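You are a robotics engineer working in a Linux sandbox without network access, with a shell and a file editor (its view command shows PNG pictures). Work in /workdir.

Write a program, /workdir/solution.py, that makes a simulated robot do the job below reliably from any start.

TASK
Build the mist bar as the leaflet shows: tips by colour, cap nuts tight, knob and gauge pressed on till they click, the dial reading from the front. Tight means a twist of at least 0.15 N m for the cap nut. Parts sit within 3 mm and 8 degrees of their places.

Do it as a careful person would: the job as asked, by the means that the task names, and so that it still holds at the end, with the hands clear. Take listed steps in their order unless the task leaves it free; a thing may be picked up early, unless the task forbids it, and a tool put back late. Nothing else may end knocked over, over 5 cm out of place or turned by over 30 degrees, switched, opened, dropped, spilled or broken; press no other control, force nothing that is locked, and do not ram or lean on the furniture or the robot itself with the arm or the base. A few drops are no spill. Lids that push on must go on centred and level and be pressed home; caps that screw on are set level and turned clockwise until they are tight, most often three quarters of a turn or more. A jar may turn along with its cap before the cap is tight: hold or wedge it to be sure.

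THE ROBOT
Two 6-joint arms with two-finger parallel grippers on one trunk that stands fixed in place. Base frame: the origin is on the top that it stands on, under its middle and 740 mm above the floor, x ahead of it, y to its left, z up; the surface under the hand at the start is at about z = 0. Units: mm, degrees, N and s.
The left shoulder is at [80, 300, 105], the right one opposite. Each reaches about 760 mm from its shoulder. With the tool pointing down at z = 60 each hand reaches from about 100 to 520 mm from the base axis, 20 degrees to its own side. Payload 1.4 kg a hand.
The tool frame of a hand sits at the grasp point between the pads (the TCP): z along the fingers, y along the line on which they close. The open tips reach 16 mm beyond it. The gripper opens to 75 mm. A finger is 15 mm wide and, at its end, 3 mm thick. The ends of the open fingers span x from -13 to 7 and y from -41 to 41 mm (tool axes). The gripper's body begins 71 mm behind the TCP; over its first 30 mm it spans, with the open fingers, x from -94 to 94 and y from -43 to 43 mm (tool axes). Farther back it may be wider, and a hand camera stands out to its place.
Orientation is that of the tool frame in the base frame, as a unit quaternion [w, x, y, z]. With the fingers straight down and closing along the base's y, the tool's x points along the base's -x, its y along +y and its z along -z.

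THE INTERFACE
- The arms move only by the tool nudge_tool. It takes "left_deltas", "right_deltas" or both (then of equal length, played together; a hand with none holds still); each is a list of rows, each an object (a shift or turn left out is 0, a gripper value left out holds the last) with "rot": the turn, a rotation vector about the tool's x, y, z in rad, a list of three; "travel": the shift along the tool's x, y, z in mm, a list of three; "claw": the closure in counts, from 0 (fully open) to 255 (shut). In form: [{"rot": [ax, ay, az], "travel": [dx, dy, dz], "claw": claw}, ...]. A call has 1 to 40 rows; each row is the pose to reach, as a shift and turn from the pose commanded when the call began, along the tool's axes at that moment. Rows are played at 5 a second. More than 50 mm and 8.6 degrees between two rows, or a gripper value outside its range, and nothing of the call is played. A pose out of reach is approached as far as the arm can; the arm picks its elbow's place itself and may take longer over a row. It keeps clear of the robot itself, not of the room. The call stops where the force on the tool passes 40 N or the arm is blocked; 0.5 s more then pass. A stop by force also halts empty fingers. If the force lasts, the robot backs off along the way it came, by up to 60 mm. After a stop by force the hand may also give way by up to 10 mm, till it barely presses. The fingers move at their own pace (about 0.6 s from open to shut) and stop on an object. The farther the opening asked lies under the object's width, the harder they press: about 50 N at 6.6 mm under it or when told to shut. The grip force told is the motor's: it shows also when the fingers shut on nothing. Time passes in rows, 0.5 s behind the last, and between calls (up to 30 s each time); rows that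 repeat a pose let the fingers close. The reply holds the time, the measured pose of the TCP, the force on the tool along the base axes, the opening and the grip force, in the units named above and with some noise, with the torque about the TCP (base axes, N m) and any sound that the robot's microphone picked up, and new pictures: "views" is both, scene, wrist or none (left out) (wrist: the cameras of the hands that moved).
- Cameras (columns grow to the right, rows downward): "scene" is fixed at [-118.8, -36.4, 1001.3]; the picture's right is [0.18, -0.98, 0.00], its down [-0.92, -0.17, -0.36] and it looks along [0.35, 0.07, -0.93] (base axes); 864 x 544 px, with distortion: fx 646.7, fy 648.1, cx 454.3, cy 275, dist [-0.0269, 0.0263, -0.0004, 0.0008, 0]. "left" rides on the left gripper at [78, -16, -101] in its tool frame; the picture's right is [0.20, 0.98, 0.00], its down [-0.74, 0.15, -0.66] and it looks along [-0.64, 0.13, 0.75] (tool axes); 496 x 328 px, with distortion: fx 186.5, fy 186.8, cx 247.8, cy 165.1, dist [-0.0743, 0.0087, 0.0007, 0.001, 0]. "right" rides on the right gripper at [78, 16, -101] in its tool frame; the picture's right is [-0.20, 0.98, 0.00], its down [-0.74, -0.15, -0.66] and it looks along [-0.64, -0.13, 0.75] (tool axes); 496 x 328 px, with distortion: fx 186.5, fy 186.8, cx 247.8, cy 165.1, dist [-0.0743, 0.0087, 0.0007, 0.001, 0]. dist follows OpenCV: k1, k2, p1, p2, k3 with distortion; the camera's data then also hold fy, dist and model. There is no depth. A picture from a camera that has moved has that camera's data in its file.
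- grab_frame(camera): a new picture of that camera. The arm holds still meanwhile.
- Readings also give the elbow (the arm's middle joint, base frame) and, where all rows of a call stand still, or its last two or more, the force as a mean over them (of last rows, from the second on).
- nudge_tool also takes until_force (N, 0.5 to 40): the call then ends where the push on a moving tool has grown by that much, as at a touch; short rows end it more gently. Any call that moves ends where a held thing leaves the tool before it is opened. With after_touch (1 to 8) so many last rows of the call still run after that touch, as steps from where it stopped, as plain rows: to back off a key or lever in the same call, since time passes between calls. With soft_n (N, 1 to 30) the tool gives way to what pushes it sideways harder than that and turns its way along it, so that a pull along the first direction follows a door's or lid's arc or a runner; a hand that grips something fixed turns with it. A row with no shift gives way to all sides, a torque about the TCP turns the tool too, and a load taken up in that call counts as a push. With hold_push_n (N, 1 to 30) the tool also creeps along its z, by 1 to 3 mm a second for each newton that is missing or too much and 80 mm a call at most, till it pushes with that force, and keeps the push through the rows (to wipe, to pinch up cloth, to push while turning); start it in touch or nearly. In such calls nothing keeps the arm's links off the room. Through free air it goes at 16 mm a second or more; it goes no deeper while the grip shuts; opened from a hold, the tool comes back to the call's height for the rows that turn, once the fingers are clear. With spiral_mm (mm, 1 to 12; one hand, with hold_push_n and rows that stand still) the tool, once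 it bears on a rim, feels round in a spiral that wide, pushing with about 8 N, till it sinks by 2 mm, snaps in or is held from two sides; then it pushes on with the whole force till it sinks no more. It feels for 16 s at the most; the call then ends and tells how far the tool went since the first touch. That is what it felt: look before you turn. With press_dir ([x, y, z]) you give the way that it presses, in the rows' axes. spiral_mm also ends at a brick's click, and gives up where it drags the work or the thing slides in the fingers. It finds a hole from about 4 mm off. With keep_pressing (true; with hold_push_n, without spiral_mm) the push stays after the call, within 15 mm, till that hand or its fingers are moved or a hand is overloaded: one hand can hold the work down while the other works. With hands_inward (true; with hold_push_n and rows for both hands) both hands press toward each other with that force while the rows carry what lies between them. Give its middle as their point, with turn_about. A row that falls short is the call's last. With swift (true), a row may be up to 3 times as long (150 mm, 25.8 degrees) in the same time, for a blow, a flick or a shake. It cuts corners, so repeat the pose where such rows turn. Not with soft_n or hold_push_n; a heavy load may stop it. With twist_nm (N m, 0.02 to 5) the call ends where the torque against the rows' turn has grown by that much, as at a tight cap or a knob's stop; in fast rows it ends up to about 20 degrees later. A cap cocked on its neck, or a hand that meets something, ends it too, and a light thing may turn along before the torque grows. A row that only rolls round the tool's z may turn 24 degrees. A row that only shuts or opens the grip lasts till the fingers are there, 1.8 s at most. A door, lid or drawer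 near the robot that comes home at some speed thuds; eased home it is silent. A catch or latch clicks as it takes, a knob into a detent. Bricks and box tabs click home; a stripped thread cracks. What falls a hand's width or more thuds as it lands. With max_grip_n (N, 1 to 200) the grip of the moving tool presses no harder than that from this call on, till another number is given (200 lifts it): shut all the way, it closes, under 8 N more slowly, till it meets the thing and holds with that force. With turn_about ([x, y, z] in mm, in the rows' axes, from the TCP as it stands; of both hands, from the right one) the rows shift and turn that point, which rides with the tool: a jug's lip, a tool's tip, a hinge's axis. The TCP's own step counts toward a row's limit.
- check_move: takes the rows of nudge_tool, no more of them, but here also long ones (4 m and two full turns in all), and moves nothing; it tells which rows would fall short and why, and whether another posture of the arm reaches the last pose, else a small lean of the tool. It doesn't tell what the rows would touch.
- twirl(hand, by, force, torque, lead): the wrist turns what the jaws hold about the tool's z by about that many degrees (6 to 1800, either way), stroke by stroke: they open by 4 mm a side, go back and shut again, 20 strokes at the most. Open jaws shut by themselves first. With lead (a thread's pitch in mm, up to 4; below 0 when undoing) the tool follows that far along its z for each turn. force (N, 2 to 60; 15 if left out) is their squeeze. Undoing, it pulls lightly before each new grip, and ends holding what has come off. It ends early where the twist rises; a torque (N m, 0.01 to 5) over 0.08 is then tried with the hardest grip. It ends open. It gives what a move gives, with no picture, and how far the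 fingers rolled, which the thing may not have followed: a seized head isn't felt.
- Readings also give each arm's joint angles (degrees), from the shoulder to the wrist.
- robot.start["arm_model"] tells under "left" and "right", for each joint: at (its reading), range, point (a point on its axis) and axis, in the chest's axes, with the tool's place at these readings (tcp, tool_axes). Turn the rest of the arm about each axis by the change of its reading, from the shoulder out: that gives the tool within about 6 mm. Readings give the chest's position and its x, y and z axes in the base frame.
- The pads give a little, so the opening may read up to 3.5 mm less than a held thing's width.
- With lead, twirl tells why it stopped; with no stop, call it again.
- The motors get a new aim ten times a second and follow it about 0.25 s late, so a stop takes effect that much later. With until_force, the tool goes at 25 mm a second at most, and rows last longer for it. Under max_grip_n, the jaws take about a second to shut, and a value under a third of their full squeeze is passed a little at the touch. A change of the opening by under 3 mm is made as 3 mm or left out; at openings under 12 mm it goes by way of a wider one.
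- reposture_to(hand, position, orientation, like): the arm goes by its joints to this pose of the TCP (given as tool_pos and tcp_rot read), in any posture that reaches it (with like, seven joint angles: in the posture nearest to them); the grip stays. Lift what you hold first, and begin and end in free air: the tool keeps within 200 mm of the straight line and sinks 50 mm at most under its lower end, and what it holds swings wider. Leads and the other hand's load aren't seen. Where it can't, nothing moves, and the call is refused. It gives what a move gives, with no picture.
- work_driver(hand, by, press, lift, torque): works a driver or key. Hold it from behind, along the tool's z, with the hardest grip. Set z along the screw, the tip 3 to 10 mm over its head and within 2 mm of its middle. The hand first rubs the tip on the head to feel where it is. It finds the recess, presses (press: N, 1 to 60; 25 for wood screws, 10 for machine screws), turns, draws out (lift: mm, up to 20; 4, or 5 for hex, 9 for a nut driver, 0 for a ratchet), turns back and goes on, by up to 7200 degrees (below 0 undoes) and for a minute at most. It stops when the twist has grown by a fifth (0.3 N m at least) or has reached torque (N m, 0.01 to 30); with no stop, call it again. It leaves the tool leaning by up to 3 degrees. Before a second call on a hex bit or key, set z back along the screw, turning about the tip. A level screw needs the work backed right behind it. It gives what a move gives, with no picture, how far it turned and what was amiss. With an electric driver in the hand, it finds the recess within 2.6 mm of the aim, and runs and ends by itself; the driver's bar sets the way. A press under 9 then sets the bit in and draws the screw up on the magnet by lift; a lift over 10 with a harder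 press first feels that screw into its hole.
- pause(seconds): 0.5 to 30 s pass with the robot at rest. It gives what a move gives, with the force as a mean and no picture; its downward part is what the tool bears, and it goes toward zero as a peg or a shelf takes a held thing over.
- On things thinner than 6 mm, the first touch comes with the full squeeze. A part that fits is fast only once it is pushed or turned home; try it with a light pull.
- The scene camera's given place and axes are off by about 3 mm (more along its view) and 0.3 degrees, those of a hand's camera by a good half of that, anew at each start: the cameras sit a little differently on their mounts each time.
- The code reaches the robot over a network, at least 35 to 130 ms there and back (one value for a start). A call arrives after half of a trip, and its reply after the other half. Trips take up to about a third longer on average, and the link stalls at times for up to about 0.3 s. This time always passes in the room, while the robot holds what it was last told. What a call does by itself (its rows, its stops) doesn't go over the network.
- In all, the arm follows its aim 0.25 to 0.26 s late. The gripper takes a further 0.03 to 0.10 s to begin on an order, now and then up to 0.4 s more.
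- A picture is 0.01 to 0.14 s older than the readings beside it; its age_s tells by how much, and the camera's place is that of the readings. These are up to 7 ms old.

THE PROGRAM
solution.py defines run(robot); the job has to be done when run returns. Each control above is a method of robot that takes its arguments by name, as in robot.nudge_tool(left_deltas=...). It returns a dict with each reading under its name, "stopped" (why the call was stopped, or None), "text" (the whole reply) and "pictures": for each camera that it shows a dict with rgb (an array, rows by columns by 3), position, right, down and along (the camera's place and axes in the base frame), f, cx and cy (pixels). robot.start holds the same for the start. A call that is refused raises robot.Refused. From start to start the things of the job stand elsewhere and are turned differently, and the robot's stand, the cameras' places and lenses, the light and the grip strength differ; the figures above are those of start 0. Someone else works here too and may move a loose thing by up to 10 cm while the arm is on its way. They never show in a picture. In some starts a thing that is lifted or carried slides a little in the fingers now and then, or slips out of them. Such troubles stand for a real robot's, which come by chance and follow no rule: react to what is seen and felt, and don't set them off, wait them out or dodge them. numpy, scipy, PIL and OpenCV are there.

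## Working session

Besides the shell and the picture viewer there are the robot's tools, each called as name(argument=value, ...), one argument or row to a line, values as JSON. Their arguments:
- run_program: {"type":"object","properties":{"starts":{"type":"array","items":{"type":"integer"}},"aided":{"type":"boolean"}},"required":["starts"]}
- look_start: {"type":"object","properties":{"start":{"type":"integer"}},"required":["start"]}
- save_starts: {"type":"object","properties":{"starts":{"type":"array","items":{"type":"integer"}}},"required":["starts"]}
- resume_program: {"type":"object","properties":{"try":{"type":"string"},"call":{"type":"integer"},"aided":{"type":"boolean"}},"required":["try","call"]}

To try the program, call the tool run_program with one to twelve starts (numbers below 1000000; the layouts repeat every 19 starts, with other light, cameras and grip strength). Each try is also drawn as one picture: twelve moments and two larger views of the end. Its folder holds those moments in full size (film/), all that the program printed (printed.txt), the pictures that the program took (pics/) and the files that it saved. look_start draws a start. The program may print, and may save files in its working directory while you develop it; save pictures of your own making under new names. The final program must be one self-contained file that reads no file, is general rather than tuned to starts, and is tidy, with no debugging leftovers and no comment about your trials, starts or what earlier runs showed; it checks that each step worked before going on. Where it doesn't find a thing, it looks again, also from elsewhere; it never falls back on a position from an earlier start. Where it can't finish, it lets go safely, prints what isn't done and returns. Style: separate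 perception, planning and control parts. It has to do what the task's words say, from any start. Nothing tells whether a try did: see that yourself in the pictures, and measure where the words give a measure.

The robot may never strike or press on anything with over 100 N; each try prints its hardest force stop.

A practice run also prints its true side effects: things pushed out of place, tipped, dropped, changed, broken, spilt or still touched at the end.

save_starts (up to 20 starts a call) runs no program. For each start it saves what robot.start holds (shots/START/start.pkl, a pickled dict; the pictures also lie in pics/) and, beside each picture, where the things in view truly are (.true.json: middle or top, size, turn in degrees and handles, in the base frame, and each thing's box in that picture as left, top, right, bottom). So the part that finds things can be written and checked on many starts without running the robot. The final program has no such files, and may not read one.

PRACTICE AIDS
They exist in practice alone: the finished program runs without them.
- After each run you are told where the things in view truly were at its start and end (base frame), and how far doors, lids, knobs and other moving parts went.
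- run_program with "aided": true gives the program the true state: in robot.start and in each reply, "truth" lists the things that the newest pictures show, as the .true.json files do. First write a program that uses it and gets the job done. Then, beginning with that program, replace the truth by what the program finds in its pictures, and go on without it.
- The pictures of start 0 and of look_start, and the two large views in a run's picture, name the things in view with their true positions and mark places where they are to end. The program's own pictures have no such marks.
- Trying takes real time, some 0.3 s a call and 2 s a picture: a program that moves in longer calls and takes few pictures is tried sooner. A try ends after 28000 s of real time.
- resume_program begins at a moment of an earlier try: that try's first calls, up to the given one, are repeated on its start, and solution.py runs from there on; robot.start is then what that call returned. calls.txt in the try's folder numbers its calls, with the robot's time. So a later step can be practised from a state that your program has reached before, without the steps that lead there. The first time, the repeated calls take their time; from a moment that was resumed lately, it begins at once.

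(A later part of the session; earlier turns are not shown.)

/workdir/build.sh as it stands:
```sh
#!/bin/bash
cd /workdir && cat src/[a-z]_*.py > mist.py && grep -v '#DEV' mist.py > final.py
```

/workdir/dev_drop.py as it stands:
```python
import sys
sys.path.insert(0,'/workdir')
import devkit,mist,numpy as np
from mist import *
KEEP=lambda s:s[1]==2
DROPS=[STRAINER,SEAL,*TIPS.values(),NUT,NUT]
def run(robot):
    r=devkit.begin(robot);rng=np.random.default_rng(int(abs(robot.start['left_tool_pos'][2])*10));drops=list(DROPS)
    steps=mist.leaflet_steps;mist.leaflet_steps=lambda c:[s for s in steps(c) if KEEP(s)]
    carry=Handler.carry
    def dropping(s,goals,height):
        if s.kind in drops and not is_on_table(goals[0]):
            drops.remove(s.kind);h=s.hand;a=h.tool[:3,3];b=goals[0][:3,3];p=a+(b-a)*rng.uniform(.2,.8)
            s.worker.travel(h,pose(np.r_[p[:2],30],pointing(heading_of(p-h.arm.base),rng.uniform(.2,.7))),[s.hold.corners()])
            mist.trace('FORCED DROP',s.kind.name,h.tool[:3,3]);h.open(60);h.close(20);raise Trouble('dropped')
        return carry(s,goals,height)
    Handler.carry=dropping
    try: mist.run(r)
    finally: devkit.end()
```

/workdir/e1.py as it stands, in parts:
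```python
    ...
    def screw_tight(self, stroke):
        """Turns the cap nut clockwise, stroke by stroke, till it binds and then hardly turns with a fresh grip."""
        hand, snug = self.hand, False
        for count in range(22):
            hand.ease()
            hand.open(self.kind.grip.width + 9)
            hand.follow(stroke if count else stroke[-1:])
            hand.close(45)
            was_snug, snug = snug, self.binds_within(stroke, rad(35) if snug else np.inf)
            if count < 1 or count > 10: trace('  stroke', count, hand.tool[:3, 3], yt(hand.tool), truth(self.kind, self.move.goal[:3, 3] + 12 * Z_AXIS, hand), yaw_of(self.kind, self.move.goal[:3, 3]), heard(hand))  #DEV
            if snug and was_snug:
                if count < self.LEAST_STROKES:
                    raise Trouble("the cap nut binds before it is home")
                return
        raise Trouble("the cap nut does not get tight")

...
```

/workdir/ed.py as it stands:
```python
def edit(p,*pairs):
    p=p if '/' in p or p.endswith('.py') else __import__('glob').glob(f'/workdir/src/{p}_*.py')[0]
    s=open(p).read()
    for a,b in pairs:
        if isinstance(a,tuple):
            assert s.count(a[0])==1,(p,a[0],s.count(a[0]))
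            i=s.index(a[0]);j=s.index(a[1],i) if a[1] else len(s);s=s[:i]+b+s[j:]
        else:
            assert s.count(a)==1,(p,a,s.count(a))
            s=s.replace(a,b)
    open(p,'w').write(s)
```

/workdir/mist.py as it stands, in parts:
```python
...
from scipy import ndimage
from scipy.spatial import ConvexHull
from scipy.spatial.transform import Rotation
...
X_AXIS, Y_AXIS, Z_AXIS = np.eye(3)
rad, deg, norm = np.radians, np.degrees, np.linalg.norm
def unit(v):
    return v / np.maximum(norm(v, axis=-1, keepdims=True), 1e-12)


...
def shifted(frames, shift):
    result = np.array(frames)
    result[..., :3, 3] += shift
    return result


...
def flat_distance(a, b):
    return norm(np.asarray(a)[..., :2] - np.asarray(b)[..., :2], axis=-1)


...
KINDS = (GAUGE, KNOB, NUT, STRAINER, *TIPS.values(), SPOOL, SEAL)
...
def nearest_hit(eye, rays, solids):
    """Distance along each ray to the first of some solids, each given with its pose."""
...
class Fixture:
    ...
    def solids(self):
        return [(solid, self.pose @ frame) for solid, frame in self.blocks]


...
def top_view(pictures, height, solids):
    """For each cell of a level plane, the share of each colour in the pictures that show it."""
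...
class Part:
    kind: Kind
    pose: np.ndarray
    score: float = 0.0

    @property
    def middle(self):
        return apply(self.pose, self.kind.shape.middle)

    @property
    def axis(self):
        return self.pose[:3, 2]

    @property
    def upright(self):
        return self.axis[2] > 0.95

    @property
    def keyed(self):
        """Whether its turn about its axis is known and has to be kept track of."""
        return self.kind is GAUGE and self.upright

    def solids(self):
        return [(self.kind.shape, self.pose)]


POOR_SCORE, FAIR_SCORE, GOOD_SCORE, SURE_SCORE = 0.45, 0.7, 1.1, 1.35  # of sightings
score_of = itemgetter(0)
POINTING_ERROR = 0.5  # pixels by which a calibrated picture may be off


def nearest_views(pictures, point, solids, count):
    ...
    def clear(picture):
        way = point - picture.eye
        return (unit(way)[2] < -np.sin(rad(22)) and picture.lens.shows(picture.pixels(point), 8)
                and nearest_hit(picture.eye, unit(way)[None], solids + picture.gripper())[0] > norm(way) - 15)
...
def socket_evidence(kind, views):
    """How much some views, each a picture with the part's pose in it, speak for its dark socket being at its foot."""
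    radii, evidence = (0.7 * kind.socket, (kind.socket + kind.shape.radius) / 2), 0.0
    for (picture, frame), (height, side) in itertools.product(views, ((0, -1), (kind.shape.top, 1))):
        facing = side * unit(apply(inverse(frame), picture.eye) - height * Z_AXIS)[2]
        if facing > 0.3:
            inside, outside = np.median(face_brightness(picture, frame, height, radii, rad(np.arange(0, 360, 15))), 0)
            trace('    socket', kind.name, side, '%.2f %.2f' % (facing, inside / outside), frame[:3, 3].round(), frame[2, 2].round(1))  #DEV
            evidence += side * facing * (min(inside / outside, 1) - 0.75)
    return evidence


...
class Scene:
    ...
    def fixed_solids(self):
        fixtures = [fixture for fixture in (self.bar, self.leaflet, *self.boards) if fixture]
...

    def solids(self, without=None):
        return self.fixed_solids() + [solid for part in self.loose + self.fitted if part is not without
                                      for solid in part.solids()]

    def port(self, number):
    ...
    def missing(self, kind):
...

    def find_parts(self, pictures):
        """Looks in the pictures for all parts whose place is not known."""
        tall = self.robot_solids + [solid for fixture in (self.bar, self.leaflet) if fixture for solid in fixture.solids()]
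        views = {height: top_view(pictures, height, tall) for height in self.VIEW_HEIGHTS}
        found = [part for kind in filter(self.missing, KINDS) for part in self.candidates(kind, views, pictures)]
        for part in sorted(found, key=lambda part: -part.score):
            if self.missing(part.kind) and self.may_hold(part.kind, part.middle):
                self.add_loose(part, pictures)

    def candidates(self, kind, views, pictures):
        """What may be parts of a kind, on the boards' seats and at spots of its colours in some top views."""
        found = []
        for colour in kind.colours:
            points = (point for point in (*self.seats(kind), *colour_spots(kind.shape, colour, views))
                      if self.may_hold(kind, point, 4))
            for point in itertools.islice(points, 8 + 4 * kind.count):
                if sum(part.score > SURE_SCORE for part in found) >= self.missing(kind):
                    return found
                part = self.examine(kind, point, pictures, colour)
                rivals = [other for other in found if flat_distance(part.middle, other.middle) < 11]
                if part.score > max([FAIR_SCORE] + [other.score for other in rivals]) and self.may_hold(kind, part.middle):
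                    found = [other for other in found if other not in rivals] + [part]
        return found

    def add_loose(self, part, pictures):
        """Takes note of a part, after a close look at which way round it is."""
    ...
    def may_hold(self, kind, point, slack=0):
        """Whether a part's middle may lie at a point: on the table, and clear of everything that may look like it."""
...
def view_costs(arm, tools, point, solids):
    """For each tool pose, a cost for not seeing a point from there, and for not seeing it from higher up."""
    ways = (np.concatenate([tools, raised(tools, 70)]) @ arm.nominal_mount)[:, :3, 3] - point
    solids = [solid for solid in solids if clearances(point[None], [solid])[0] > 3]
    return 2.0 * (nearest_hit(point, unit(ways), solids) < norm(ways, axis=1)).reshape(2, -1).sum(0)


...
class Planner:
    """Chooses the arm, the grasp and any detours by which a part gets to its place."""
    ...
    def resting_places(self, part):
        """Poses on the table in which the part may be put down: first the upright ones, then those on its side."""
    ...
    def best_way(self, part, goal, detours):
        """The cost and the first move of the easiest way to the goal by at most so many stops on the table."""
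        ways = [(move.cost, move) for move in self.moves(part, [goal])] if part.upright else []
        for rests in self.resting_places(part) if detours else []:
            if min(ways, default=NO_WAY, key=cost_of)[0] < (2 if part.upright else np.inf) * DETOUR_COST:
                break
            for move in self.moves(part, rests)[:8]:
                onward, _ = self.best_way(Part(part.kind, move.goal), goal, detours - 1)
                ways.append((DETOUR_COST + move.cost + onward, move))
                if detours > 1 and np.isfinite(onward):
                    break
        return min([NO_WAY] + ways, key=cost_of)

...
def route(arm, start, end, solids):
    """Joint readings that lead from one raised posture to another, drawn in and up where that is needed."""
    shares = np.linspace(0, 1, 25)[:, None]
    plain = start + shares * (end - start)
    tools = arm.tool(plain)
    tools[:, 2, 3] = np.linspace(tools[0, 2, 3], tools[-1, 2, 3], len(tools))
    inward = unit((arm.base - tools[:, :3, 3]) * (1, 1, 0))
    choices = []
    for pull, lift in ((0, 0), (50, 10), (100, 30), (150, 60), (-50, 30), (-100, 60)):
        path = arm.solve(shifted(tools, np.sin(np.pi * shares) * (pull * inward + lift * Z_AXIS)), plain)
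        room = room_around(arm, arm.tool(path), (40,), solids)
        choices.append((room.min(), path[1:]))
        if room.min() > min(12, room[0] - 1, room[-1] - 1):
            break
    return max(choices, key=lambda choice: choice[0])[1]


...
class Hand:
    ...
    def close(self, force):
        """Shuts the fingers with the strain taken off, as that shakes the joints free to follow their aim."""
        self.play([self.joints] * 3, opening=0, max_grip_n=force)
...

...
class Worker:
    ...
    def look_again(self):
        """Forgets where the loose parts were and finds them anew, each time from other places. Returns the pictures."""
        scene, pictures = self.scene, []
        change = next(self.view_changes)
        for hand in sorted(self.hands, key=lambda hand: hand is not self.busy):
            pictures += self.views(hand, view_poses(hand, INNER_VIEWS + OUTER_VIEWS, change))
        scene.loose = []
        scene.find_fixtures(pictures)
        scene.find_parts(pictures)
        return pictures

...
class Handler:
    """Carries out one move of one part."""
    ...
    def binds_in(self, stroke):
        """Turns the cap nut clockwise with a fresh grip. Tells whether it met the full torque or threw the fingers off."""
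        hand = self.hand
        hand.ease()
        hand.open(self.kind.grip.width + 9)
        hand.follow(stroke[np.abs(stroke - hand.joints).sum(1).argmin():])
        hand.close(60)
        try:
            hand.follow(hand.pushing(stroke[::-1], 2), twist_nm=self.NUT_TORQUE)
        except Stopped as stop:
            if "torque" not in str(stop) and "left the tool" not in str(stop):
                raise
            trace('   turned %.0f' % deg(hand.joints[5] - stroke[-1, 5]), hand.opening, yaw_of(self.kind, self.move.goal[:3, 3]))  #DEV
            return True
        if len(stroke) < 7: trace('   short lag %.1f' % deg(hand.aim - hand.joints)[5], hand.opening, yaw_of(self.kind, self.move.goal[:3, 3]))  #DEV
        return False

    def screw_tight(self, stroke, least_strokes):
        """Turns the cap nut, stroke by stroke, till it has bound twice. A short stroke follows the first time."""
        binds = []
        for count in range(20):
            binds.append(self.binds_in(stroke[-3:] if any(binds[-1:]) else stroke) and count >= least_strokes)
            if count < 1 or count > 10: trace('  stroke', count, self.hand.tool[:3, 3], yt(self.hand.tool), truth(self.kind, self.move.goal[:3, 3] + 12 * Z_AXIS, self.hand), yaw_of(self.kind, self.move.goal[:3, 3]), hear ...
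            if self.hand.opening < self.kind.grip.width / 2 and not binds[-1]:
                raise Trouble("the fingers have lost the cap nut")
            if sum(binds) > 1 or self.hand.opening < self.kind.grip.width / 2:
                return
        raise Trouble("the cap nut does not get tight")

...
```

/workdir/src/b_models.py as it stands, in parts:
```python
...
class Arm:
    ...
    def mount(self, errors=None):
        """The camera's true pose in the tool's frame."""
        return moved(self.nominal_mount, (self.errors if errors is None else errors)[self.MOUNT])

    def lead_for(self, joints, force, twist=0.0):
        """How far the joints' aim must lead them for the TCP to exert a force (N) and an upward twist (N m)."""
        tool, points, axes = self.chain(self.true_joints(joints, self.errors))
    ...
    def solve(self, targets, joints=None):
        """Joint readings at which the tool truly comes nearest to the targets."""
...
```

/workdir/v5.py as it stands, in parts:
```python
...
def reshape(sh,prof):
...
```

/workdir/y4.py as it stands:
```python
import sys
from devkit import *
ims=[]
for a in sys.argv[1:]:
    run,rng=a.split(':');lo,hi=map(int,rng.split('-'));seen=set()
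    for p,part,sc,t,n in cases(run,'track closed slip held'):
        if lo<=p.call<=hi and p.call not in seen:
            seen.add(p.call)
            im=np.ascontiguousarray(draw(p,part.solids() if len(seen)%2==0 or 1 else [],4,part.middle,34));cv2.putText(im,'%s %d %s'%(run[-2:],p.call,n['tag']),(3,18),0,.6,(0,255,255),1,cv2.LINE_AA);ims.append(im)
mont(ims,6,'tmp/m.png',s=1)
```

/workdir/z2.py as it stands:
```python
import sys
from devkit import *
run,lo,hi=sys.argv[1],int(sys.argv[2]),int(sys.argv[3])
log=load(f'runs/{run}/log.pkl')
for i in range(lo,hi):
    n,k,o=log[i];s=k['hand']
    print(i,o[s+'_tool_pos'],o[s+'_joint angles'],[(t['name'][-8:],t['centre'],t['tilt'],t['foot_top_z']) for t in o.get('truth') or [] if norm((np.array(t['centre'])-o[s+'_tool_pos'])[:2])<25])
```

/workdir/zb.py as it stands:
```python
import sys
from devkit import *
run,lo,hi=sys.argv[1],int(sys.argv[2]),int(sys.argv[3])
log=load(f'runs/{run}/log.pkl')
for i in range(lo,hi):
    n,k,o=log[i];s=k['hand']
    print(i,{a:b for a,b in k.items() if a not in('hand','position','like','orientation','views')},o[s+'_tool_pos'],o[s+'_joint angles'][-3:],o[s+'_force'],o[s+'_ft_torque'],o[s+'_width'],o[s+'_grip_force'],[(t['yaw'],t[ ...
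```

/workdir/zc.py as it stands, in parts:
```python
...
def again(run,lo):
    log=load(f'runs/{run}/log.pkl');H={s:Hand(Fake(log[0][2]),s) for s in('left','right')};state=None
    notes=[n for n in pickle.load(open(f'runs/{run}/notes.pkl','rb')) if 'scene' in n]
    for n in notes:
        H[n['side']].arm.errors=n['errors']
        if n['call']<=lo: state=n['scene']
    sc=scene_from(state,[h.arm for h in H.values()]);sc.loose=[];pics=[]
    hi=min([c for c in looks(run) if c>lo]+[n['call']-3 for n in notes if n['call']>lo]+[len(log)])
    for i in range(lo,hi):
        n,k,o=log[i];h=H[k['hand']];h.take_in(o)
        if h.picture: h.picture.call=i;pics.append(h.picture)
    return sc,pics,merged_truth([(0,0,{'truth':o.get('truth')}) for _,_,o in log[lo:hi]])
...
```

```bash
cd /workdir; F='^[a-z ]* [0-4] \(left\|right\)\|TROUBLE\|put down\|FORCED\|NO MOVE\|REACH\|turned\|short'; for k in 9 ; do echo == $k; grep -a "$F" runs/031_start$k/log.txt | cut -c1-230; done; echo == 10; awk '/FORCED DROP yellow/{f=1} f' runs/031_start10/log.txt | grep -av socket | head -40 | cut -c1-150;  echo == 12; awk '/FORCED DROP yellow/{f=1} f' runs/031_start12/log.txt | grep -av socket | head -36 | cut -c1-150; grep -a "turned\|short" runs/031_start1[23]/log.txt
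```

```text
== 9
strainer 2 right 60/0 30/0 cost 1.0 [ 136.03 -138.8    17.4 ] -> [ 375.98 -160.31   26.  ] call 24
FORCED DROP strainer [ 215.   -146.08  123.83]
TROUBLE dropped 43
strainer 2 right 75/20 0/20 cost 6.1 [251.14 205.92  17.4 ] -> [ 375.98 -160.31   26.  ] call 68
seal 2 right 90/0 30/0 cost 1.0 [236.39  63.83  13.85] -> [ 375.98 -160.31   53.  ] call 106
FORCED DROP seal [315.26 -64.24 101.81]
TROUBLE dropped 128
seal 2 right 45/0 0/0 cost 1.9 [256.11  12.91  13.85] -> [ 375.98 -160.31   53.  ] call 156
yellow tip 2 right 45/0 45/0 cost 2.9 [ 201.69 -327.84   12.89] -> [ 375.98 -160.31   57.  ] call 185
  REACH 134.27893399086273 ["right hand out of reach, approached as far as the arm can: row 4 (row 4: the arm would meet the robot's body; short by 3.0 mm and 3.0 degrees)"] 200
TROUBLE the right hand does not reach far enough 201
  put down 1.61 [0. 0. 1.] T(1.4 -0.4 0.1) t0 z0-18
yellow tip 2 right 75/0 15/0 cost 3.7 [145.09 -30.5    8.9 ] -> [ 375.98 -160.31   57.  ] call 234
cap nut 2 right 45/0 -15/0 cost 0.2 [ 243.43 -133.92   12.35] -> [ 375.98 -160.31   37.5 ] call 269
FORCED DROP cap nut [ 342.11 -152.07  118.76]
TROUBLE dropped 286
NO MOVE cap nut [(array([ 354.65, -134.36,   45.34]), array([ 0.,  0., -1.])), (array([214.13, -81.36,  12.35]), array([0., 0., 1.])), (array([ 260.55, -217.47,   12.35]), array([0., 0., 1.]))]
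NO MOVE cap nut [(array([ 260.44, -217.56,   12.35]), array([0., 0., 1.])), (array([214.42, -81.32,  12.35]), array([0., 0., 1.])), (array([ 353.42, -133.55,   45.34]), array([ 0., -0., -1.]))]
NO MOVE cap nut [(array([ 354.38, -134.11,   45.34]), array([ 0.,  0., -1.])), (array([214.47, -81.33,  12.35]), array([0., 0., 1.])), (array([ 260.78, -217.11,   12.35]), array([0., 0., 1.]))]
NO MOVE cap nut [(array([ 354.4 , -134.76,   45.34]), array([ 0.,  0., -1.])), (array([214.42, -81.92,  12.35]), array([0., 0., 1.])), (array([ 259.65, -216.96,   12.35]), array([0., 0., 1.]))]
NO MOVE cap nut [(array([ 354.45, -134.36,   45.34]), array([ 0.,  0., -1.])), (array([214.4 , -81.1 ,  12.35]), array([0., 0., 1.])), (array([ 260.58, -217.08,   12.35]), array([0., 0., 1.]))]
NO MOVE cap nut [(array([ 353.76, -133.06,   45.34]), array([ 0.,  0., -1.])), (array([ 260.56, -217.23,   12.35]), array([0., 0., 1.])), (array([214.36, -81.12,  12.35]), array([0., 0., 1.]))]
NO MOVE cap nut [(array([ 354.51, -134.15,   45.34]), array([ 0.,  0., -1.])), (array([214.45, -81.37,  12.35]), array([0., 0., 1.])), (array([ 260.85, -217.05,   12.35]), array([0., 0., 1.]))]
NO MOVE cap nut [(array([214.61, -81.72,  12.35]), array([0., 0., 1.])), (array([ 353.91, -135.05,   45.34]), array([ 0., -0., -1.])), (array([ 259.66, -217.09,   12.35]), array([0., 0., 1.]))]
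NO MOVE cap nut [(array([ 354.4 , -133.96,   45.34]), array([ 0.,  0., -1.])), (array([214.33, -81.02,  12.35]), array([0., 0., 1.])), (array([ 260.51, -217.02,   12.35]), array([0., 0., 1.]))]
== 10
FORCED DROP yellow tip [ 325.33 -242.4   111.21]
TROUBLE dropped 208
LOOK AGAIN 211
yellow tip 2 right -60/0 -15/0 cost 3.8 [ 166.16 -496.79    8.9 ] -> [ 375.9  -159.88   57.  ] call 232
   track 1.24 (2.0 -0.7 0.0) T?
   track 1.20 (3.8 -1.1 0.0) T?
  floor 7.0 err 3.0 [-0.1, 4.0, 8.5]
   track 1.20 (0.9 1.3 0.0) T?
   track 1.33 (-0.1 -0.2 -0.0) T?
  take tries 2 miss [0.37 0.05 0.53]
TROUBLE the fingers did not close on the yellow tip 243
LOOK AGAIN 246
yellow tip 2 right -60/24 -45/24 cost 6.3 [ 314.19 -256.32    6.65] -> [ 310.11 -550.11    8.75] call 269
   track 1.31 (-1.0 0.9 -0.0) T(1.5 -2.0 0.4) t101 z-6-19
   track 1.32 (-0.2 -0.1 -0.0) T(1.7 -2.1 0.4) t101 z-6-19
   track 1.03 (-0.8 0.3 -0.0) T(1.8 -2.9 0.4) t101 z-6-19
   track 1.10 (0.1 -0.3 0.0) T(2.0 -2.7 0.4) t101 z-6-19
  take tries 2 miss [ 0.05 -0.24 -0.29]
  closed 9.9 mid [-0.19 -0.77 14.91] T(3.0 -1.7 0.4) t101 z-6-20
   slip? 1.15/1.15 [-0.72  0.33 -0.08] 0 T(1.5 -0.9 -0.0) t101 z24-49
   slip? 1.24/1.24 [-0.56  0.29  0.21] 0 T(0.9 -1.9 -0.7) t101 z87-112
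  carry -45/24 283
  put down 1.36 [-0.7   0.68 -0.24] T(0.7 -0.5 0.4) t101 z-6-19
yellow tip 2 right -44/46 30/-34 cost 5.1 [ 304.31 -543.49    6.65] -> [ 272. -576.    0.] call 291
   track 1.49 (-1.8 -0.2 -0.0) T(2.2 -1.6 0.4) t101 z-6-19
   track 1.49 (-0.0 -0.0 -0.0) T(2.2 -1.6 0.4) t101 z-6-19 old
  floor 3.4 err 1.5 [-3.6, 4.5, 6.6]
   track 1.46 (-1.9 0.2 -0.0) T(3.3 -3.1 -1.1) t101 z-6-19 old
   track 1.46 (-0.0 -0.0 -0.0) T(3.3 -3.1 -1.1) t101 z-6-19 old
  take tries 2 miss [ 0.25 -0.3  -0.61]
TROUBLE the fingers did not close on the yellow tip 301
LOOK AGAIN 304
  REACH 155.25015648628778 ['left hand out of reach, approached as far as the arm can: row 6 (row 6: joint 4 at its end (1 is at the shoulder); short 
yellow tip 2 right -42/46 45/-34 cost 8.1 [ 306.92 -547.45    6.65] -> [ 336. -544.    0.] call 327
   track 1.51 (-2.5 1.1 -0.0) T(2.2 -2.0 0.4) t101 z-6-19
   track 1.51 (-0.0 0.0 -0.0) T(2.2 -2.0 0.4) t101 z-6-19 old
  floor 3.4 err 1.3 [-5.5, 5.4, 6.0]
   track 1.50 (-1.8 0.1 -0.0) T(3.4 -3.4 -1.0) t101 z-6-19 old
   track 1.49 (-0.0 0.0 -0.0) T(3.4 -3.4 -1.0) t101 z-6-19 old
   track 1.50 (-0.0 0.0 -0.0) T(3.4 -3.4 -1.0) t101 z-6-19 old
== 12
FORCED DROP yellow tip [ 247.54 -108.76  108.34]
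TROUBLE dropped 215
LOOK AGAIN 218
yellow tip 2 left -122/24 0/24 cost 6.3 [259.7  -94.37   6.65] -> [408.65 272.     8.75] call 242
   track 1.16 (1.5 -0.4 0.0) T(2.5 1.4 0.4) t101 z-6-19
   track 1.20 (0.0 -0.7 -0.0) T(3.1 1.1 0.4) t101 z-6-19
  floor 3.4 err 2.2 [0.4, 0.8, 3.2]
   track 1.08 (0.6 1.4 0.0) T(2.3 2.3 -1.8) t101 z-6-19
   track 1.14 (-4.3 -0.2 -0.0) T(0.0 -1.3 -1.8) t101 z-6-19
   track 1.13 (3.0 -0.2 0.0) T(1.9 1.1 -1.8) t101 z-6-19
   track 1.17 (-0.4 -0.2 -0.0) T(1.8 0.6 -1.8) t101 z-6-19
   track 1.13 (-3.4 -1.0 -0.0) T(0.8 -2.8 -1.8) t101 z-6-19
   track 1.12 (5.3 1.6 0.0) T(2.3 2.6 -1.8) t101 z-6-19
  take tries 5 miss [2.78 3.63 1.45]
  closed 9.9 mid [-4.65  0.72 15.07] T(0.3 4.6 -0.8) t102 z-5-22
   slip? 1.15/1.15 [ 0.07 -0.16  0.32] 0 T(0.1 0.4 -0.5) t102 z23-49
   slip? 1.27/1.27 [-0.2  -0.12 -0.  ] 0 T(0.8 0.6 2.8) t104 z90-117
  carry 0/24 262
  put down 1.35 [-0.97 -0.03 -0.24] T(5.6 1.1 0.4) t101 z-6-19
yellow tip 2 left 2/42 75/-38 cost 5.0 [395.4  272.87   6.65] -> [368. 304.   0.] call 270
   track 1.38 (-1.1 -0.6 -0.0) T(6.7 1.8 0.4) t101 z-6-19
   track 1.36 (-4.0 -0.6 -0.0) T(10.6 2.6 0.4) t101 z-6-19
  floor 3.4 err -1.0 [-4.0, 0.9, 5.3]
   track 1.41 (3.1 0.3 0.0) T(7.5 2.1 1.3) t101 z-6-19 old
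   track 1.41 (-0.6 -0.1 -0.0) T(8.1 2.2 1.3) t101 z-6-19 old
   track 1.41 (-0.0 -0.0 -0.0) T(8.1 2.2 1.3) t101 z-6-19 old
  take tries 3 miss [0.37 0.04 0.64]
TROUBLE the fingers did not close on the yellow tip 280
LOOK AGAIN 283
   seen_on 0.36 -0.02 -5.0
   seen_on 0.37 -0.00 -3.8
   seen_on 0.45 0.01 -6.3
   seen_on 0.39 -0.03 -4.1
yellow tip 2 left 30/10 -45/10 cost 3.6 [430.38 271.28   8.9 ] -> [326.   -10.43  57.  ] call 309
   track 1.07 (-3.2 1.0 -0.0) T(2.9 2.4 -1.9) t101 z-6-19
   track 1.02 (-1.7 0.2 -0.0) T(4.4 3.1 -1.9) t101 z-6-19
runs/031_start12/log.txt:   turned -64 30.0 yaw -112
runs/031_start12/log.txt:   turned -84 30.7 yaw -16
runs/031_start12/log.txt:   short lag -0.7 30.7 yaw -45
runs/031_start12/log.txt:   turned -28 30.4 yaw -75
runs/031_start13/log.txt:   turned 60 30.0 yaw 127
runs/031_start13/log.txt:   turned 55 30.3 yaw 168
runs/031_start13/log.txt:   turned 1 30.7 yaw 166
```

```bash
cd /workdir; export OMP_NUM_THREADS=1; for k in 12 13; do awk '/^cap nut/{n=NR} {a[NR]=$0} END{for(i=n;i<=NR;i++)print a[i]}' runs/031_start$k/log.txt | grep -av "track\|slip" | cut -c1-125; done; python zb.py 031_start9 197 202 | cut -c1-130;  python z2.py 031_start9 198 200 | cut -c1-130; python y4.py 031_start10:291-302 031_start12:270-281 031_start12:309-320;python zb.py 031_start10 298 302 | cut -c1-150; python zb.py 031_start12 277 281 | cut -c1-150
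```

```text
cap nut 2 left -60/0 -30/0 cost 2.4 [203.17  44.77  12.35] -> [326.   -10.43  37.5 ] call 502
  take tries 1 miss [0.58 0.99 0.06]
  closed 31.0 mid [-2.53  0.37 14.07] T(0.1 0.7 0.7) t0 z0-26
  carry -150/0 514
  depth 8.9 T(-1.1 -0.8 1.5) t0 z43-68
  stroke 0 [328.17  -9.68  68.56] -149/1 T(0.2 -0.3 5.5) t0 z43-68 yaw -143 
  STOP stopped in row 13 (left hand): the torque grew by the amount asked; the commanded pose is  565
   turned -64 30.0 yaw -112
  STOP stopped in row 15 (left hand): the torque grew by the amount asked; the commanded pose is  580
   turned -84 30.7 yaw -16
  stroke 11 [326.48 -10.66  69.7 ] -149/1 T(0.2 -0.3 1.5) t0 z39-64 yaw -16 
   short lag -0.7 30.7 yaw -45
  stroke 12 [325.97  -9.15  68.93] -90/1 T(-0.1 -0.3 1.5) t0 z39-64 yaw -45 
  STOP stopped in row 7 (left hand): the torque grew by the amount asked; the commanded pose is n 590
   turned -28 30.4 yaw -75
  stroke 13 [325.18  -9.02  69.44] -90/1 T(-0.1 -0.3 1.5) t0 z38-63 yaw -75 
  home? T(-0.1 -0.3 1.1) t0 z38-63 yaw -75
   seen_on 1.50 0.85 -1.0
cap nut 2 right 45/0 -60/0 cost 2.7 [ 196.53 -173.3    12.35] -> [ 375.81 -160.69   37.5 ] call 340
  take tries 1 miss [-0.15 -0.49  0.01]
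  closed 30.7 mid [-1.66 -0.53 15.46] T(1.1 0.8 0.6) t0 z0-25
  carry -60/0 353
  depth 8.4 T(-0.1 -1.1 3.3) t0 z43-68
  STOP stopped in row 12 (right hand): the torque grew by the amount asked; the commanded pose is 364
   turned 60 30.0 yaw 127
  stroke 0 [ 374.97 -159.25   68.36] -36/0 T(-0.3 0.2 5.5) t0 z43-68 yaw 127 
  stroke 11 [ 375.81 -159.25   69.2 ] -60/1 T(-0.4 0.1 1.5) t0 z39-64 yaw -131 
  STOP stopped in row 11 (right hand): the torque grew by the amount asked; the commanded pose is 424
   turned 55 30.3 yaw 168
  stroke 12 [ 374.02 -159.16   69.34] -31/1 T(-0.3 0.3 1.5) t0 z38-63 yaw 168 
  STOP stopped in row 3 (right hand): the torque grew by the amount asked; the commanded pose is  429
   turned 1 30.7 yaw 166
  stroke 13 [ 373.74 -160.19   67.41] 29/0 T(0.1 0.4 1.5) t0 z38-63 yaw 166 
  home? T(0.1 0.4 1.1) t0 z38-63 yaw 166
   seen_on 1.55 0.84 -0.1
197 {} [197.6, -328.2, 56.0] [64.6, 88.2, -41.9] [0.3, 0.7, -1.6] [-0.01, 0.0, -0.02] 9.8 26.6 []
198 {} [197.4, -327.4, 108.7] [77.3, 88.2, -41.8] [-1.0, -0.9, -2.1] [0.0, -0.05, -0.03] 9.8 27.6 []
199 {} [133.5, -307.0, 138.7] [87.4, 86.4, -29.6] [1.3, 2.3, -0.6] [-0.05, -0.01, -0.07] 9.8 27.0 []
200 {} [133.6, -308.1, 139.1] [87.4, 86.5, -29.8] [0.2, 2.0, -0.5] [-0.03, 0.01, -0.03] 9.8 27.3 []
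201 {} [133.7, -308.2, 139.1] [87.4, 86.5, -29.8] [-1.5, 3.5, -1.1] [-0.05, -0.01, -0.05] 9.8 26.9 []
198 [197.4, -327.4, 108.7] [-1.5, -20.9, 0.0, 125.3, 77.3, 88.2, -41.8] [('pray tip', [202.0, -328.0, 97.0], 1, [87.0, 106.0])]
199 [133.5, -307.0, 138.7] [3.2, -45.0, 0.0, 127.5, 87.4, 86.4, -29.6] [('pray tip', [139.0, -308.0, 129.0], 13, [118.0, 140.0])]
298 {} [298.9, -529.7, 14.9] [-4.5, 92.7, 6.2] [0.4, 0.4, -1.3] [-0.06, -0.04, -0.04] 26.1 0.1 []
299 {'max_grip_n': 25} [298.9, -529.9, 15.3] [-4.5, 92.5, 6.0] [-1.7, 1.6, 0.2] [-0.02, 0.02, -0.11] 4.0 0.0 []
300 {} [298.7, -529.9, 15.3] [-4.5, 92.6, 6.1] [0.6, -0.3, 0.4] [0.01, 0.01, -0.03] 0.0 36.0 []
301 {} [298.7, -529.9, 15.3] [-4.5, 92.6, 6.1] [-1.1, -0.4, 0.1] [-0.02, -0.04, 0.0] 0.0 36.3 []
277 {} [382.1, 271.3, 29.0] [-2.3, 96.4, 5.4] [0.9, -1.5, -1.1] [0.08, 0.04, 0.06] 25.7 0.1 []
278 {} [381.9, 270.8, 29.5] [-2.2, 96.6, 5.4] [0.5, -0.7, -0.3] [0.03, 0.01, 0.03] 25.7 0.1 []
279 {'max_grip_n': 25} [381.4, 270.4, 28.9] [-2.3, 97.0, 5.5] [-1.7, 1.4, 2.2] [-0.02, 0.09, -0.09] 0.0 28.4 []
280 {} [381.4, 270.5, 29.0] [-2.3, 96.9, 5.5] [0.3, 0.7, 0.3] [-0.01, 0.02, -0.02] 0.0 27.6 []
```

View /workdir/tmp/m.png

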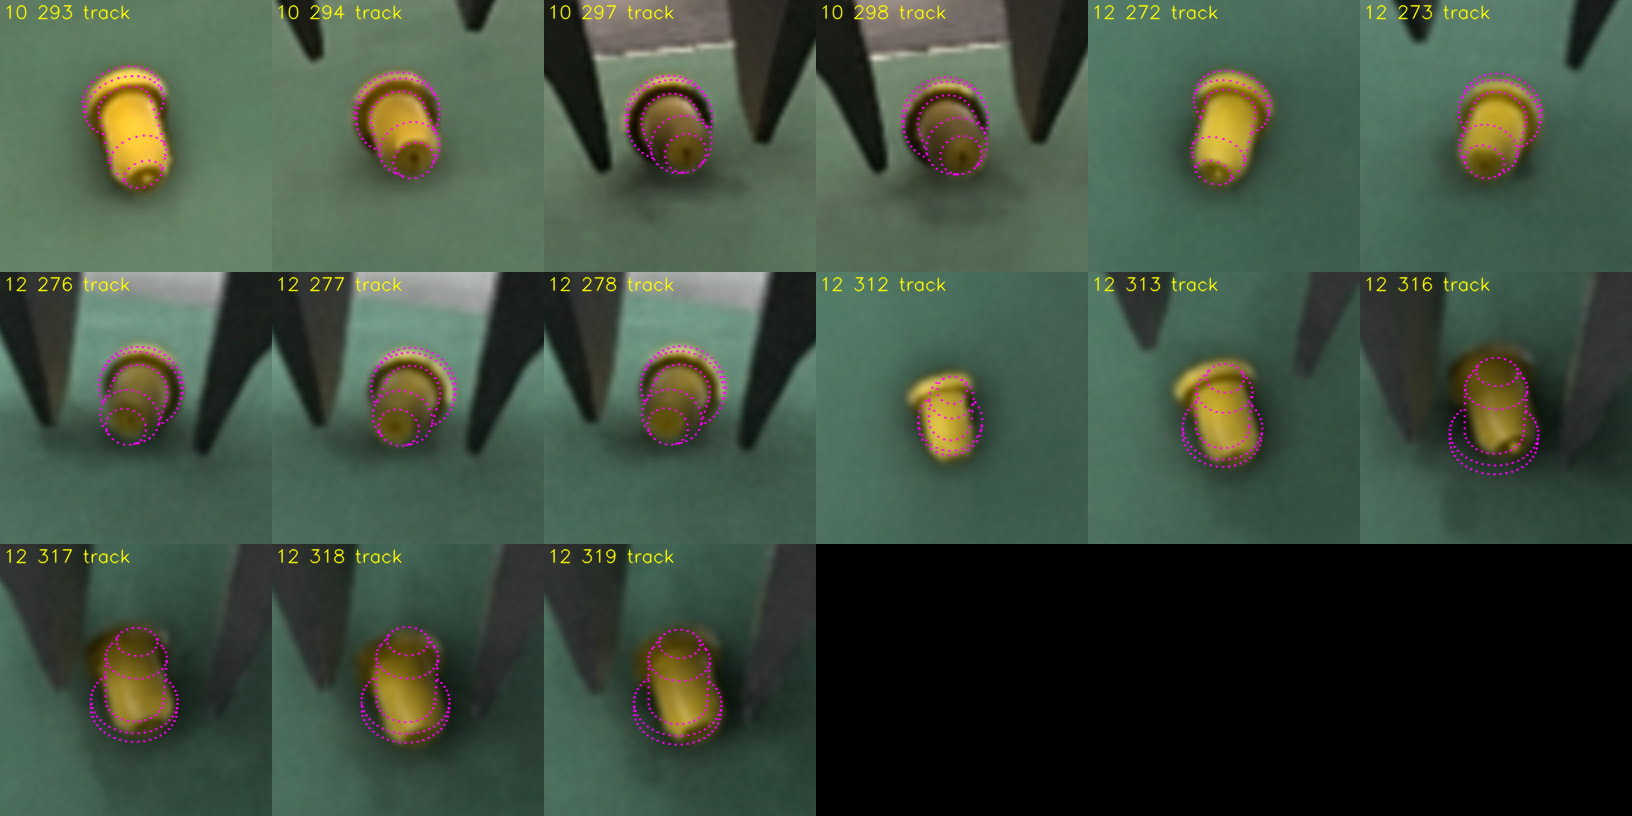

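```bash
cd /workdir; export OMP_NUM_THREADS=1; grep -ah "socket cap" runs/031_start*/log.txt | awk '$6<0.9 || $4==-1' | awk '{print $4,$5,$6,$7,$8,$9,$10,$11}' | sort | uniq | head -30; cat > t.py <<'E'
from ed import edit
edit('a',('from scipy.spatial import ConvexHull','from scipy.optimize import linear_sum_assignment\nfrom scipy.spatial import ConvexHull'))
edit('e',
('''    score: float = 0.0

''','''    score: float = 0.0
    origin: "Part" = None  # in a plan, the real part that is to be brought to this pose

'''),
('range(0, 360, 15))), 0)','range(0, 360, 15))), 0) + 1'),
('''        return self.fixed_solids() + [solid for part in self.loose + self.fitted if part is not without
                                      for solid in part.solids()]
''','''        without = without and (without.origin or without)
        return self.fixed_solids() + [solid for part in self.loose + self.fitted if part is not without
                                      for solid in part.solids()]
'''),
(('    def find_parts','    def candidates'),'''    def find_parts(self, pictures):
        """Finds the loose parts anew. Where a thing may be of several kinds, the best reading of all things counts."""
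        known, self.loose = self.loose, []
        tall = self.robot_solids + [solid for fixture in (self.bar, self.leaflet) if fixture for solid in fixture.solids()]
        views = {height: top_view(pictures, height, tall) for height in self.VIEW_HEIGHTS}
        wanted = [kind for kind in KINDS for _ in range(self.missing(kind))]
        found = [part for kind in dict.fromkeys(wanted) for part in self.candidates(kind, views, pictures)]
        found.sort(key=lambda part: -part.score)
        merits, readings = np.zeros((len(wanted), len(found))), {}
        for part in found:
            place = next(number for number, other in enumerate(found) if flat_distance(part.middle, other.middle) < 11)
            stayed = any(other.kind is part.kind and norm(other.middle - part.middle) < 6 for other in known)
            merits[[kind is part.kind for kind in wanted], place] = part.score - FAIR_SCORE + 0.25 * stayed
            readings.setdefault((part.kind, place), part)
        for slot, place in sorted(zip(*linear_sum_assignment(merits, maximize=True)), key=itemgetter(1)):
            part = readings.get((wanted[slot], place))
            if part and self.may_hold(part.kind, part.middle):
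                self.add_loose(part, pictures)

'''))
edit('h',('''        scene.loose = []
''',''))
edit('f',
('''    return 2.0 * (nearest_hit(point, unit(ways), solids) < norm(ways, axis=1)).reshape(2, -1).sum(0)''',
'''    hidden = nearest_hit(point, unit(ways), solids) < norm(ways, axis=1)
    return (2.0 * hidden + 6.0 * (unit(ways)[:, 2] < np.sin(LOWEST_VIEW))).reshape(2, -1).sum(0)'''),
('a cost for not seeing a point from there, and for not seeing it from higher up','a cost for not seeing a point well from there, and for not seeing it from higher up'),
('self.best_way(Part(part.kind, move.goal), goal','self.best_way(Part(part.kind, move.goal, origin=part.origin or part), goal'),
('''                break
        return move

''','''                break
        return move or self.clearing_move(parts, goal)

    def clearing_move(self, parts, goal):
        """A move that takes away another loose part from beside some parts or from beside a goal."""
        places = [goal[:3, 3]] + [part.middle for part in parts]
        gaps = {other: min(flat_distance(place, other.middle) or np.inf for place in places) for other in self.scene.loose}
        moves = (move for other in sorted(gaps, key=gaps.get) if parts and gaps[other] < 70
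                 for rests in self.resting_places(other) for move in self.moves(other, rests))
        return next(moves, None)

'''),
('''        path = arm.solve(shifted(tools, np.sin(np.pi * shares) * (pull * inward + lift * Z_AXIS)), plain)
''','''        pulls = np.minimum(pull, (flat_distance(tools[:, :3, 3], arm.base)[:, None] - 200).clip(0))
        path = arm.solve(shifted(tools, np.sin(np.pi * shares) * (pulls * inward + lift * Z_AXIS)), plain)
'''))
edit('e',('-np.sin(rad(22))','-np.sin(LOWEST_VIEW)'),('POINTING_ERROR = 0.5  # pixels by which a calibrated picture may be off\n','POINTING_ERROR = 0.5   # pixels by which a calibrated picture may be off\nLOWEST_VIEW = rad(22)  # a flatter line of sight tells too little about where a thing is on the table\n'))
edit('i',('hand.close(60)','hand.close(45)'),
('till it has bound twice. A short stroke follows the first time.','till it binds twice in a row or three times in all.'),
('if sum(binds) > 1 or self.hand','if sum(binds[-2:]) == 2 or sum(binds) == 3 or self.hand'))
edit('zc.py',('sc.loose=[];pics','pics'))
edit('dev_drop.py',("    Handler.carry=dropping\n","""    Handler.carry=dropping
    nm=Planner.next_move;ini={}
    def only_dropped(s,kind,goal):
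        ps=[p for p in s.scene.loose if p.kind is kind]
        if kind not in ini: ini[kind]=[p.middle for p in ps];return nm(s,kind,goal)
        new=[p for p in ps if min(norm(p.middle-m) for m in ini[kind])>8];old={p:p.score for p in ps}
        if new:
            for p in ps: p.score=1.5 if p in new else .1
        try: return nm(s,kind,goal)
        finally:
            for p in ps: p.score=old[p]
    Planner.next_move=only_dropped
"""))
E
python t.py; ./build.sh; python zc.py 031_start10 211 > tmp/a.txt & python zc.py 031_start12 283 > tmp/b.txt; wait; cat tmp/a.txt tmp/b.txt | cut -c1-600
```

```text
-1 0.33 0.51 [ 250. -166. 16.] 0.0
-1 0.33 0.62 [ 250. -166. 16.] 0.0
-1 0.45 0.39 [ 297. -108. 16.] 0.0
-1 0.50 0.24 [ 357. -135. 58.] -1.0
-1 0.53 0.24 [ 355. -135. 58.] -1.0
-1 0.53 0.27 [ 356. -136. 58.] -1.0
-1 0.53 0.68 [ 251. -167. 16.] 0.0
-1 0.54 0.25 [ 354. -135. 58.] -1.0
-1 0.54 0.33 [ 298. -105. 16.] 0.0
-1 0.56 0.00 [ 353. -131. 58.] -1.0
-1 0.56 0.30 [ 354. -135. 58.] -1.0
-1 0.57 0.24 [ 356. -136. 58.] -1.0
-1 0.58 0.26 [ 355. -135. 58.] -1.0
-1 0.58 0.27 [ 356. -136. 58.] -1.0
-1 0.59 0.18 [ 353. -135. 58.] -1.0
-1 0.59 0.24 [ 355. -133. 58.] -1.0
-1 0.60 0.17 [ 353. -132. 58.] -1.0
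-1 0.61 0.21 [ 357. -134. 58.] -1.0
-1 0.61 0.23 [ 357. -134. 58.] -1.0
-1 0.63 0.96 [ 211. -121. 25.] -1.0
-1 0.66 0.29 [ 354. -133. 58.] -1.0
-1 0.67 0.25 [ 354. -133. 58.] -1.0
-1 0.67 0.30 [ 357. -134. 58.] -1.0
-1 0.67 0.33 [ 357. -134. 58.] -1.0
-1 0.67 0.33 [ 357. -135. 58.] -1.0
-1 0.68 0.22 [ 354. -134. 58.] -1.0
-1 0.68 0.26 [ 355. -135. 58.] -1.0
-1 0.69 0.25 [ 354. -135. 58.] -1.0
-1 0.69 0.26 [ 355. -135. 58.] -1.0
-1 0.70 0.24 [ 355. -132. 58.] -1.0
031_start10 | 211 | 17 | 24s | missing | ['yellow tip'] | seal 1.19 [249. 111.  14.] e17 L0/0 0.9+0.9 0.1+-0.1 -0.0+0.2 0.8+0.9 0.6+0.6 | cap nut 1.16 [ 211. -118.   12.] e2 L0/0 0.6+0.9 0.7+0.7 0.5+0.9 -0.1+0.3 0.0+0.4 | knob 1.16 [464. 145.   9.] e18 L0/0 0.8+0.9 0.6+0.8 0.4+0.7 -0.1+0.2 0.0+0.3 | seal 1.12 [311. -81.   2.] e2 L0/180 0.8+0.8 0.6+0.9 0.1+-0.0 0.7+0.7 0.0+-0.0 | strainer 1.04 [ 146. -101.   17.] e3 L0/0 0.0+-0.0 0.7+1.0 0.5+0.9 0.0+0.0 0.4+0.7 | strainer 0.88 [ 240. -143.    8.] e2 L83/83 0.4+0.8 0.5+0.6 0.3+0.8 0.0+0.1 0.0+0.1
031_start12 | 283 | 23 | 20s | missing | [] | strainer 1.19 [128.  -0.  17.] e2 L0/0 0.6+0.5 0.5+0.9 0.4+0.7 0.3+0.9 0.4+0.7 | yellow tip 0.99 [430. 271.   9.] e3 L0/101 0.4+0.6 0.3+0.5 0.5+0.6 0.4+0.4 0.5+0.6
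```

```bash
cd /workdir; ls; wc -l src/*; cat build.sh; cat dev_drop.py; ls runs 2>/dev/null | tail; ls -d */ | head -30
```

```text
__pycache__
bak
build.sh
cal0.py
crop.py
dev0.py
dev_drop.py
dev_solution.py
devkit.py
e1.py
ed.py
final.py
kin0.py
lab.py
lastpics.py
mist.py
mont.py
pics
rep.py
runs
shots
solution.py
src
start0
t.py
t1.py
t10.py
t11.py
t12.py
t13.py
t14.py
t15.py
t16.py
t17.py
t18.py
t2.py
t3.py
t4.py
t5.py
t6.py
t7.py
t8.py
t9.py
tmp
tr.sh
u1.py
u10.py
u11.py
u2.py
u3.py
u4.py
u5.py
u6.py
u7.py
u8.py
u9.py
v1.py
v2.py
v3.py
v4.py
v5.py
vis0.py
w1.py
w2.py
w3.py
w4.py
w5.py
w6.py
x1.py
x2.py
x3.py
x4.py
x5.py
x6.py
x7.py
x8.py
y1.py
y2.py
y3.py
y4.py
z1.py
z2.py
z3.py
z4.py
z5.py
z6.py
z7.py
z8.py
z9.py
za.py
zb.py
zc.py
   257 src/a_geometry.py
   224 src/b_models.py
   290 src/c_pictures.py
   152 src/d_calibration.py
   477 src/e_things.py
   280 src/f_planning.py
   182 src/g_control.py
    93 src/h_skills.py
   336 src/i_handling.py
    76 src/j_job.py
  2367 total
#!/bin/bash
cd /workdir && cat src/[a-z]_*.py > mist.py && grep -v '#DEV' mist.py > final.py
import sys
sys.path.insert(0,'/workdir')
import devkit,mist,numpy as np
from mist import *
KEEP=lambda s:s[1]==2
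DROPS=[STRAINER,SEAL,*TIPS.values(),NUT,NUT]
def run(robot):
    r=devkit.begin(robot);rng=np.random.default_rng(int(abs(robot.start['left_tool_pos'][2])*10));drops=list(DROPS)
    steps=mist.leaflet_steps;mist.leaflet_steps=lambda c:[s for s in steps(c) if KEEP(s)]
    carry=Handler.carry
    def dropping(s,goals,height):
        if s.kind in drops and not is_on_table(goals[0]):
            drops.remove(s.kind);h=s.hand;a=h.tool[:3,3];b=goals[0][:3,3];p=a+(b-a)*rng.uniform(.2,.8)
            s.worker.travel(h,pose(np.r_[p[:2],30],pointing(heading_of(p-h.arm.base),rng.uniform(.2,.7))),[s.hold.corners()])
            mist.trace('FORCED DROP',s.kind.name,h.tool[:3,3]);h.open(60);h.close(20);raise Trouble('dropped')
        return carry(s,goals,height)
    Handler.carry=dropping
    nm=Planner.next_move;ini={}
    def only_dropped(s,kind,goal):
        ps=[p for p in s.scene.loose if p.kind is kind]
        if kind not in ini: ini[kind]=[p.middle for p in ps];return nm(s,kind,goal)
        new=[p for p in ps if min(norm(p.middle-m) for m in ini[kind])>8];old={p:p.score for p in ps}
        if new:
            for p in ps: p.score=1.5 if p in new else .1
        try: return nm(s,kind,goal)
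        finally:
            for p in ps: p.score=old[p]
    Planner.next_move=only_dropped
    try: mist.run(r)
    finally: devkit.end()
029_start7
029_start8
030_start1
030_start2
030_start3
030_start5
031_start10
031_start12
031_start13
031_start9
__pycache__/
bak/
pics/
runs/
shots/
src/
start0/
tmp/
```

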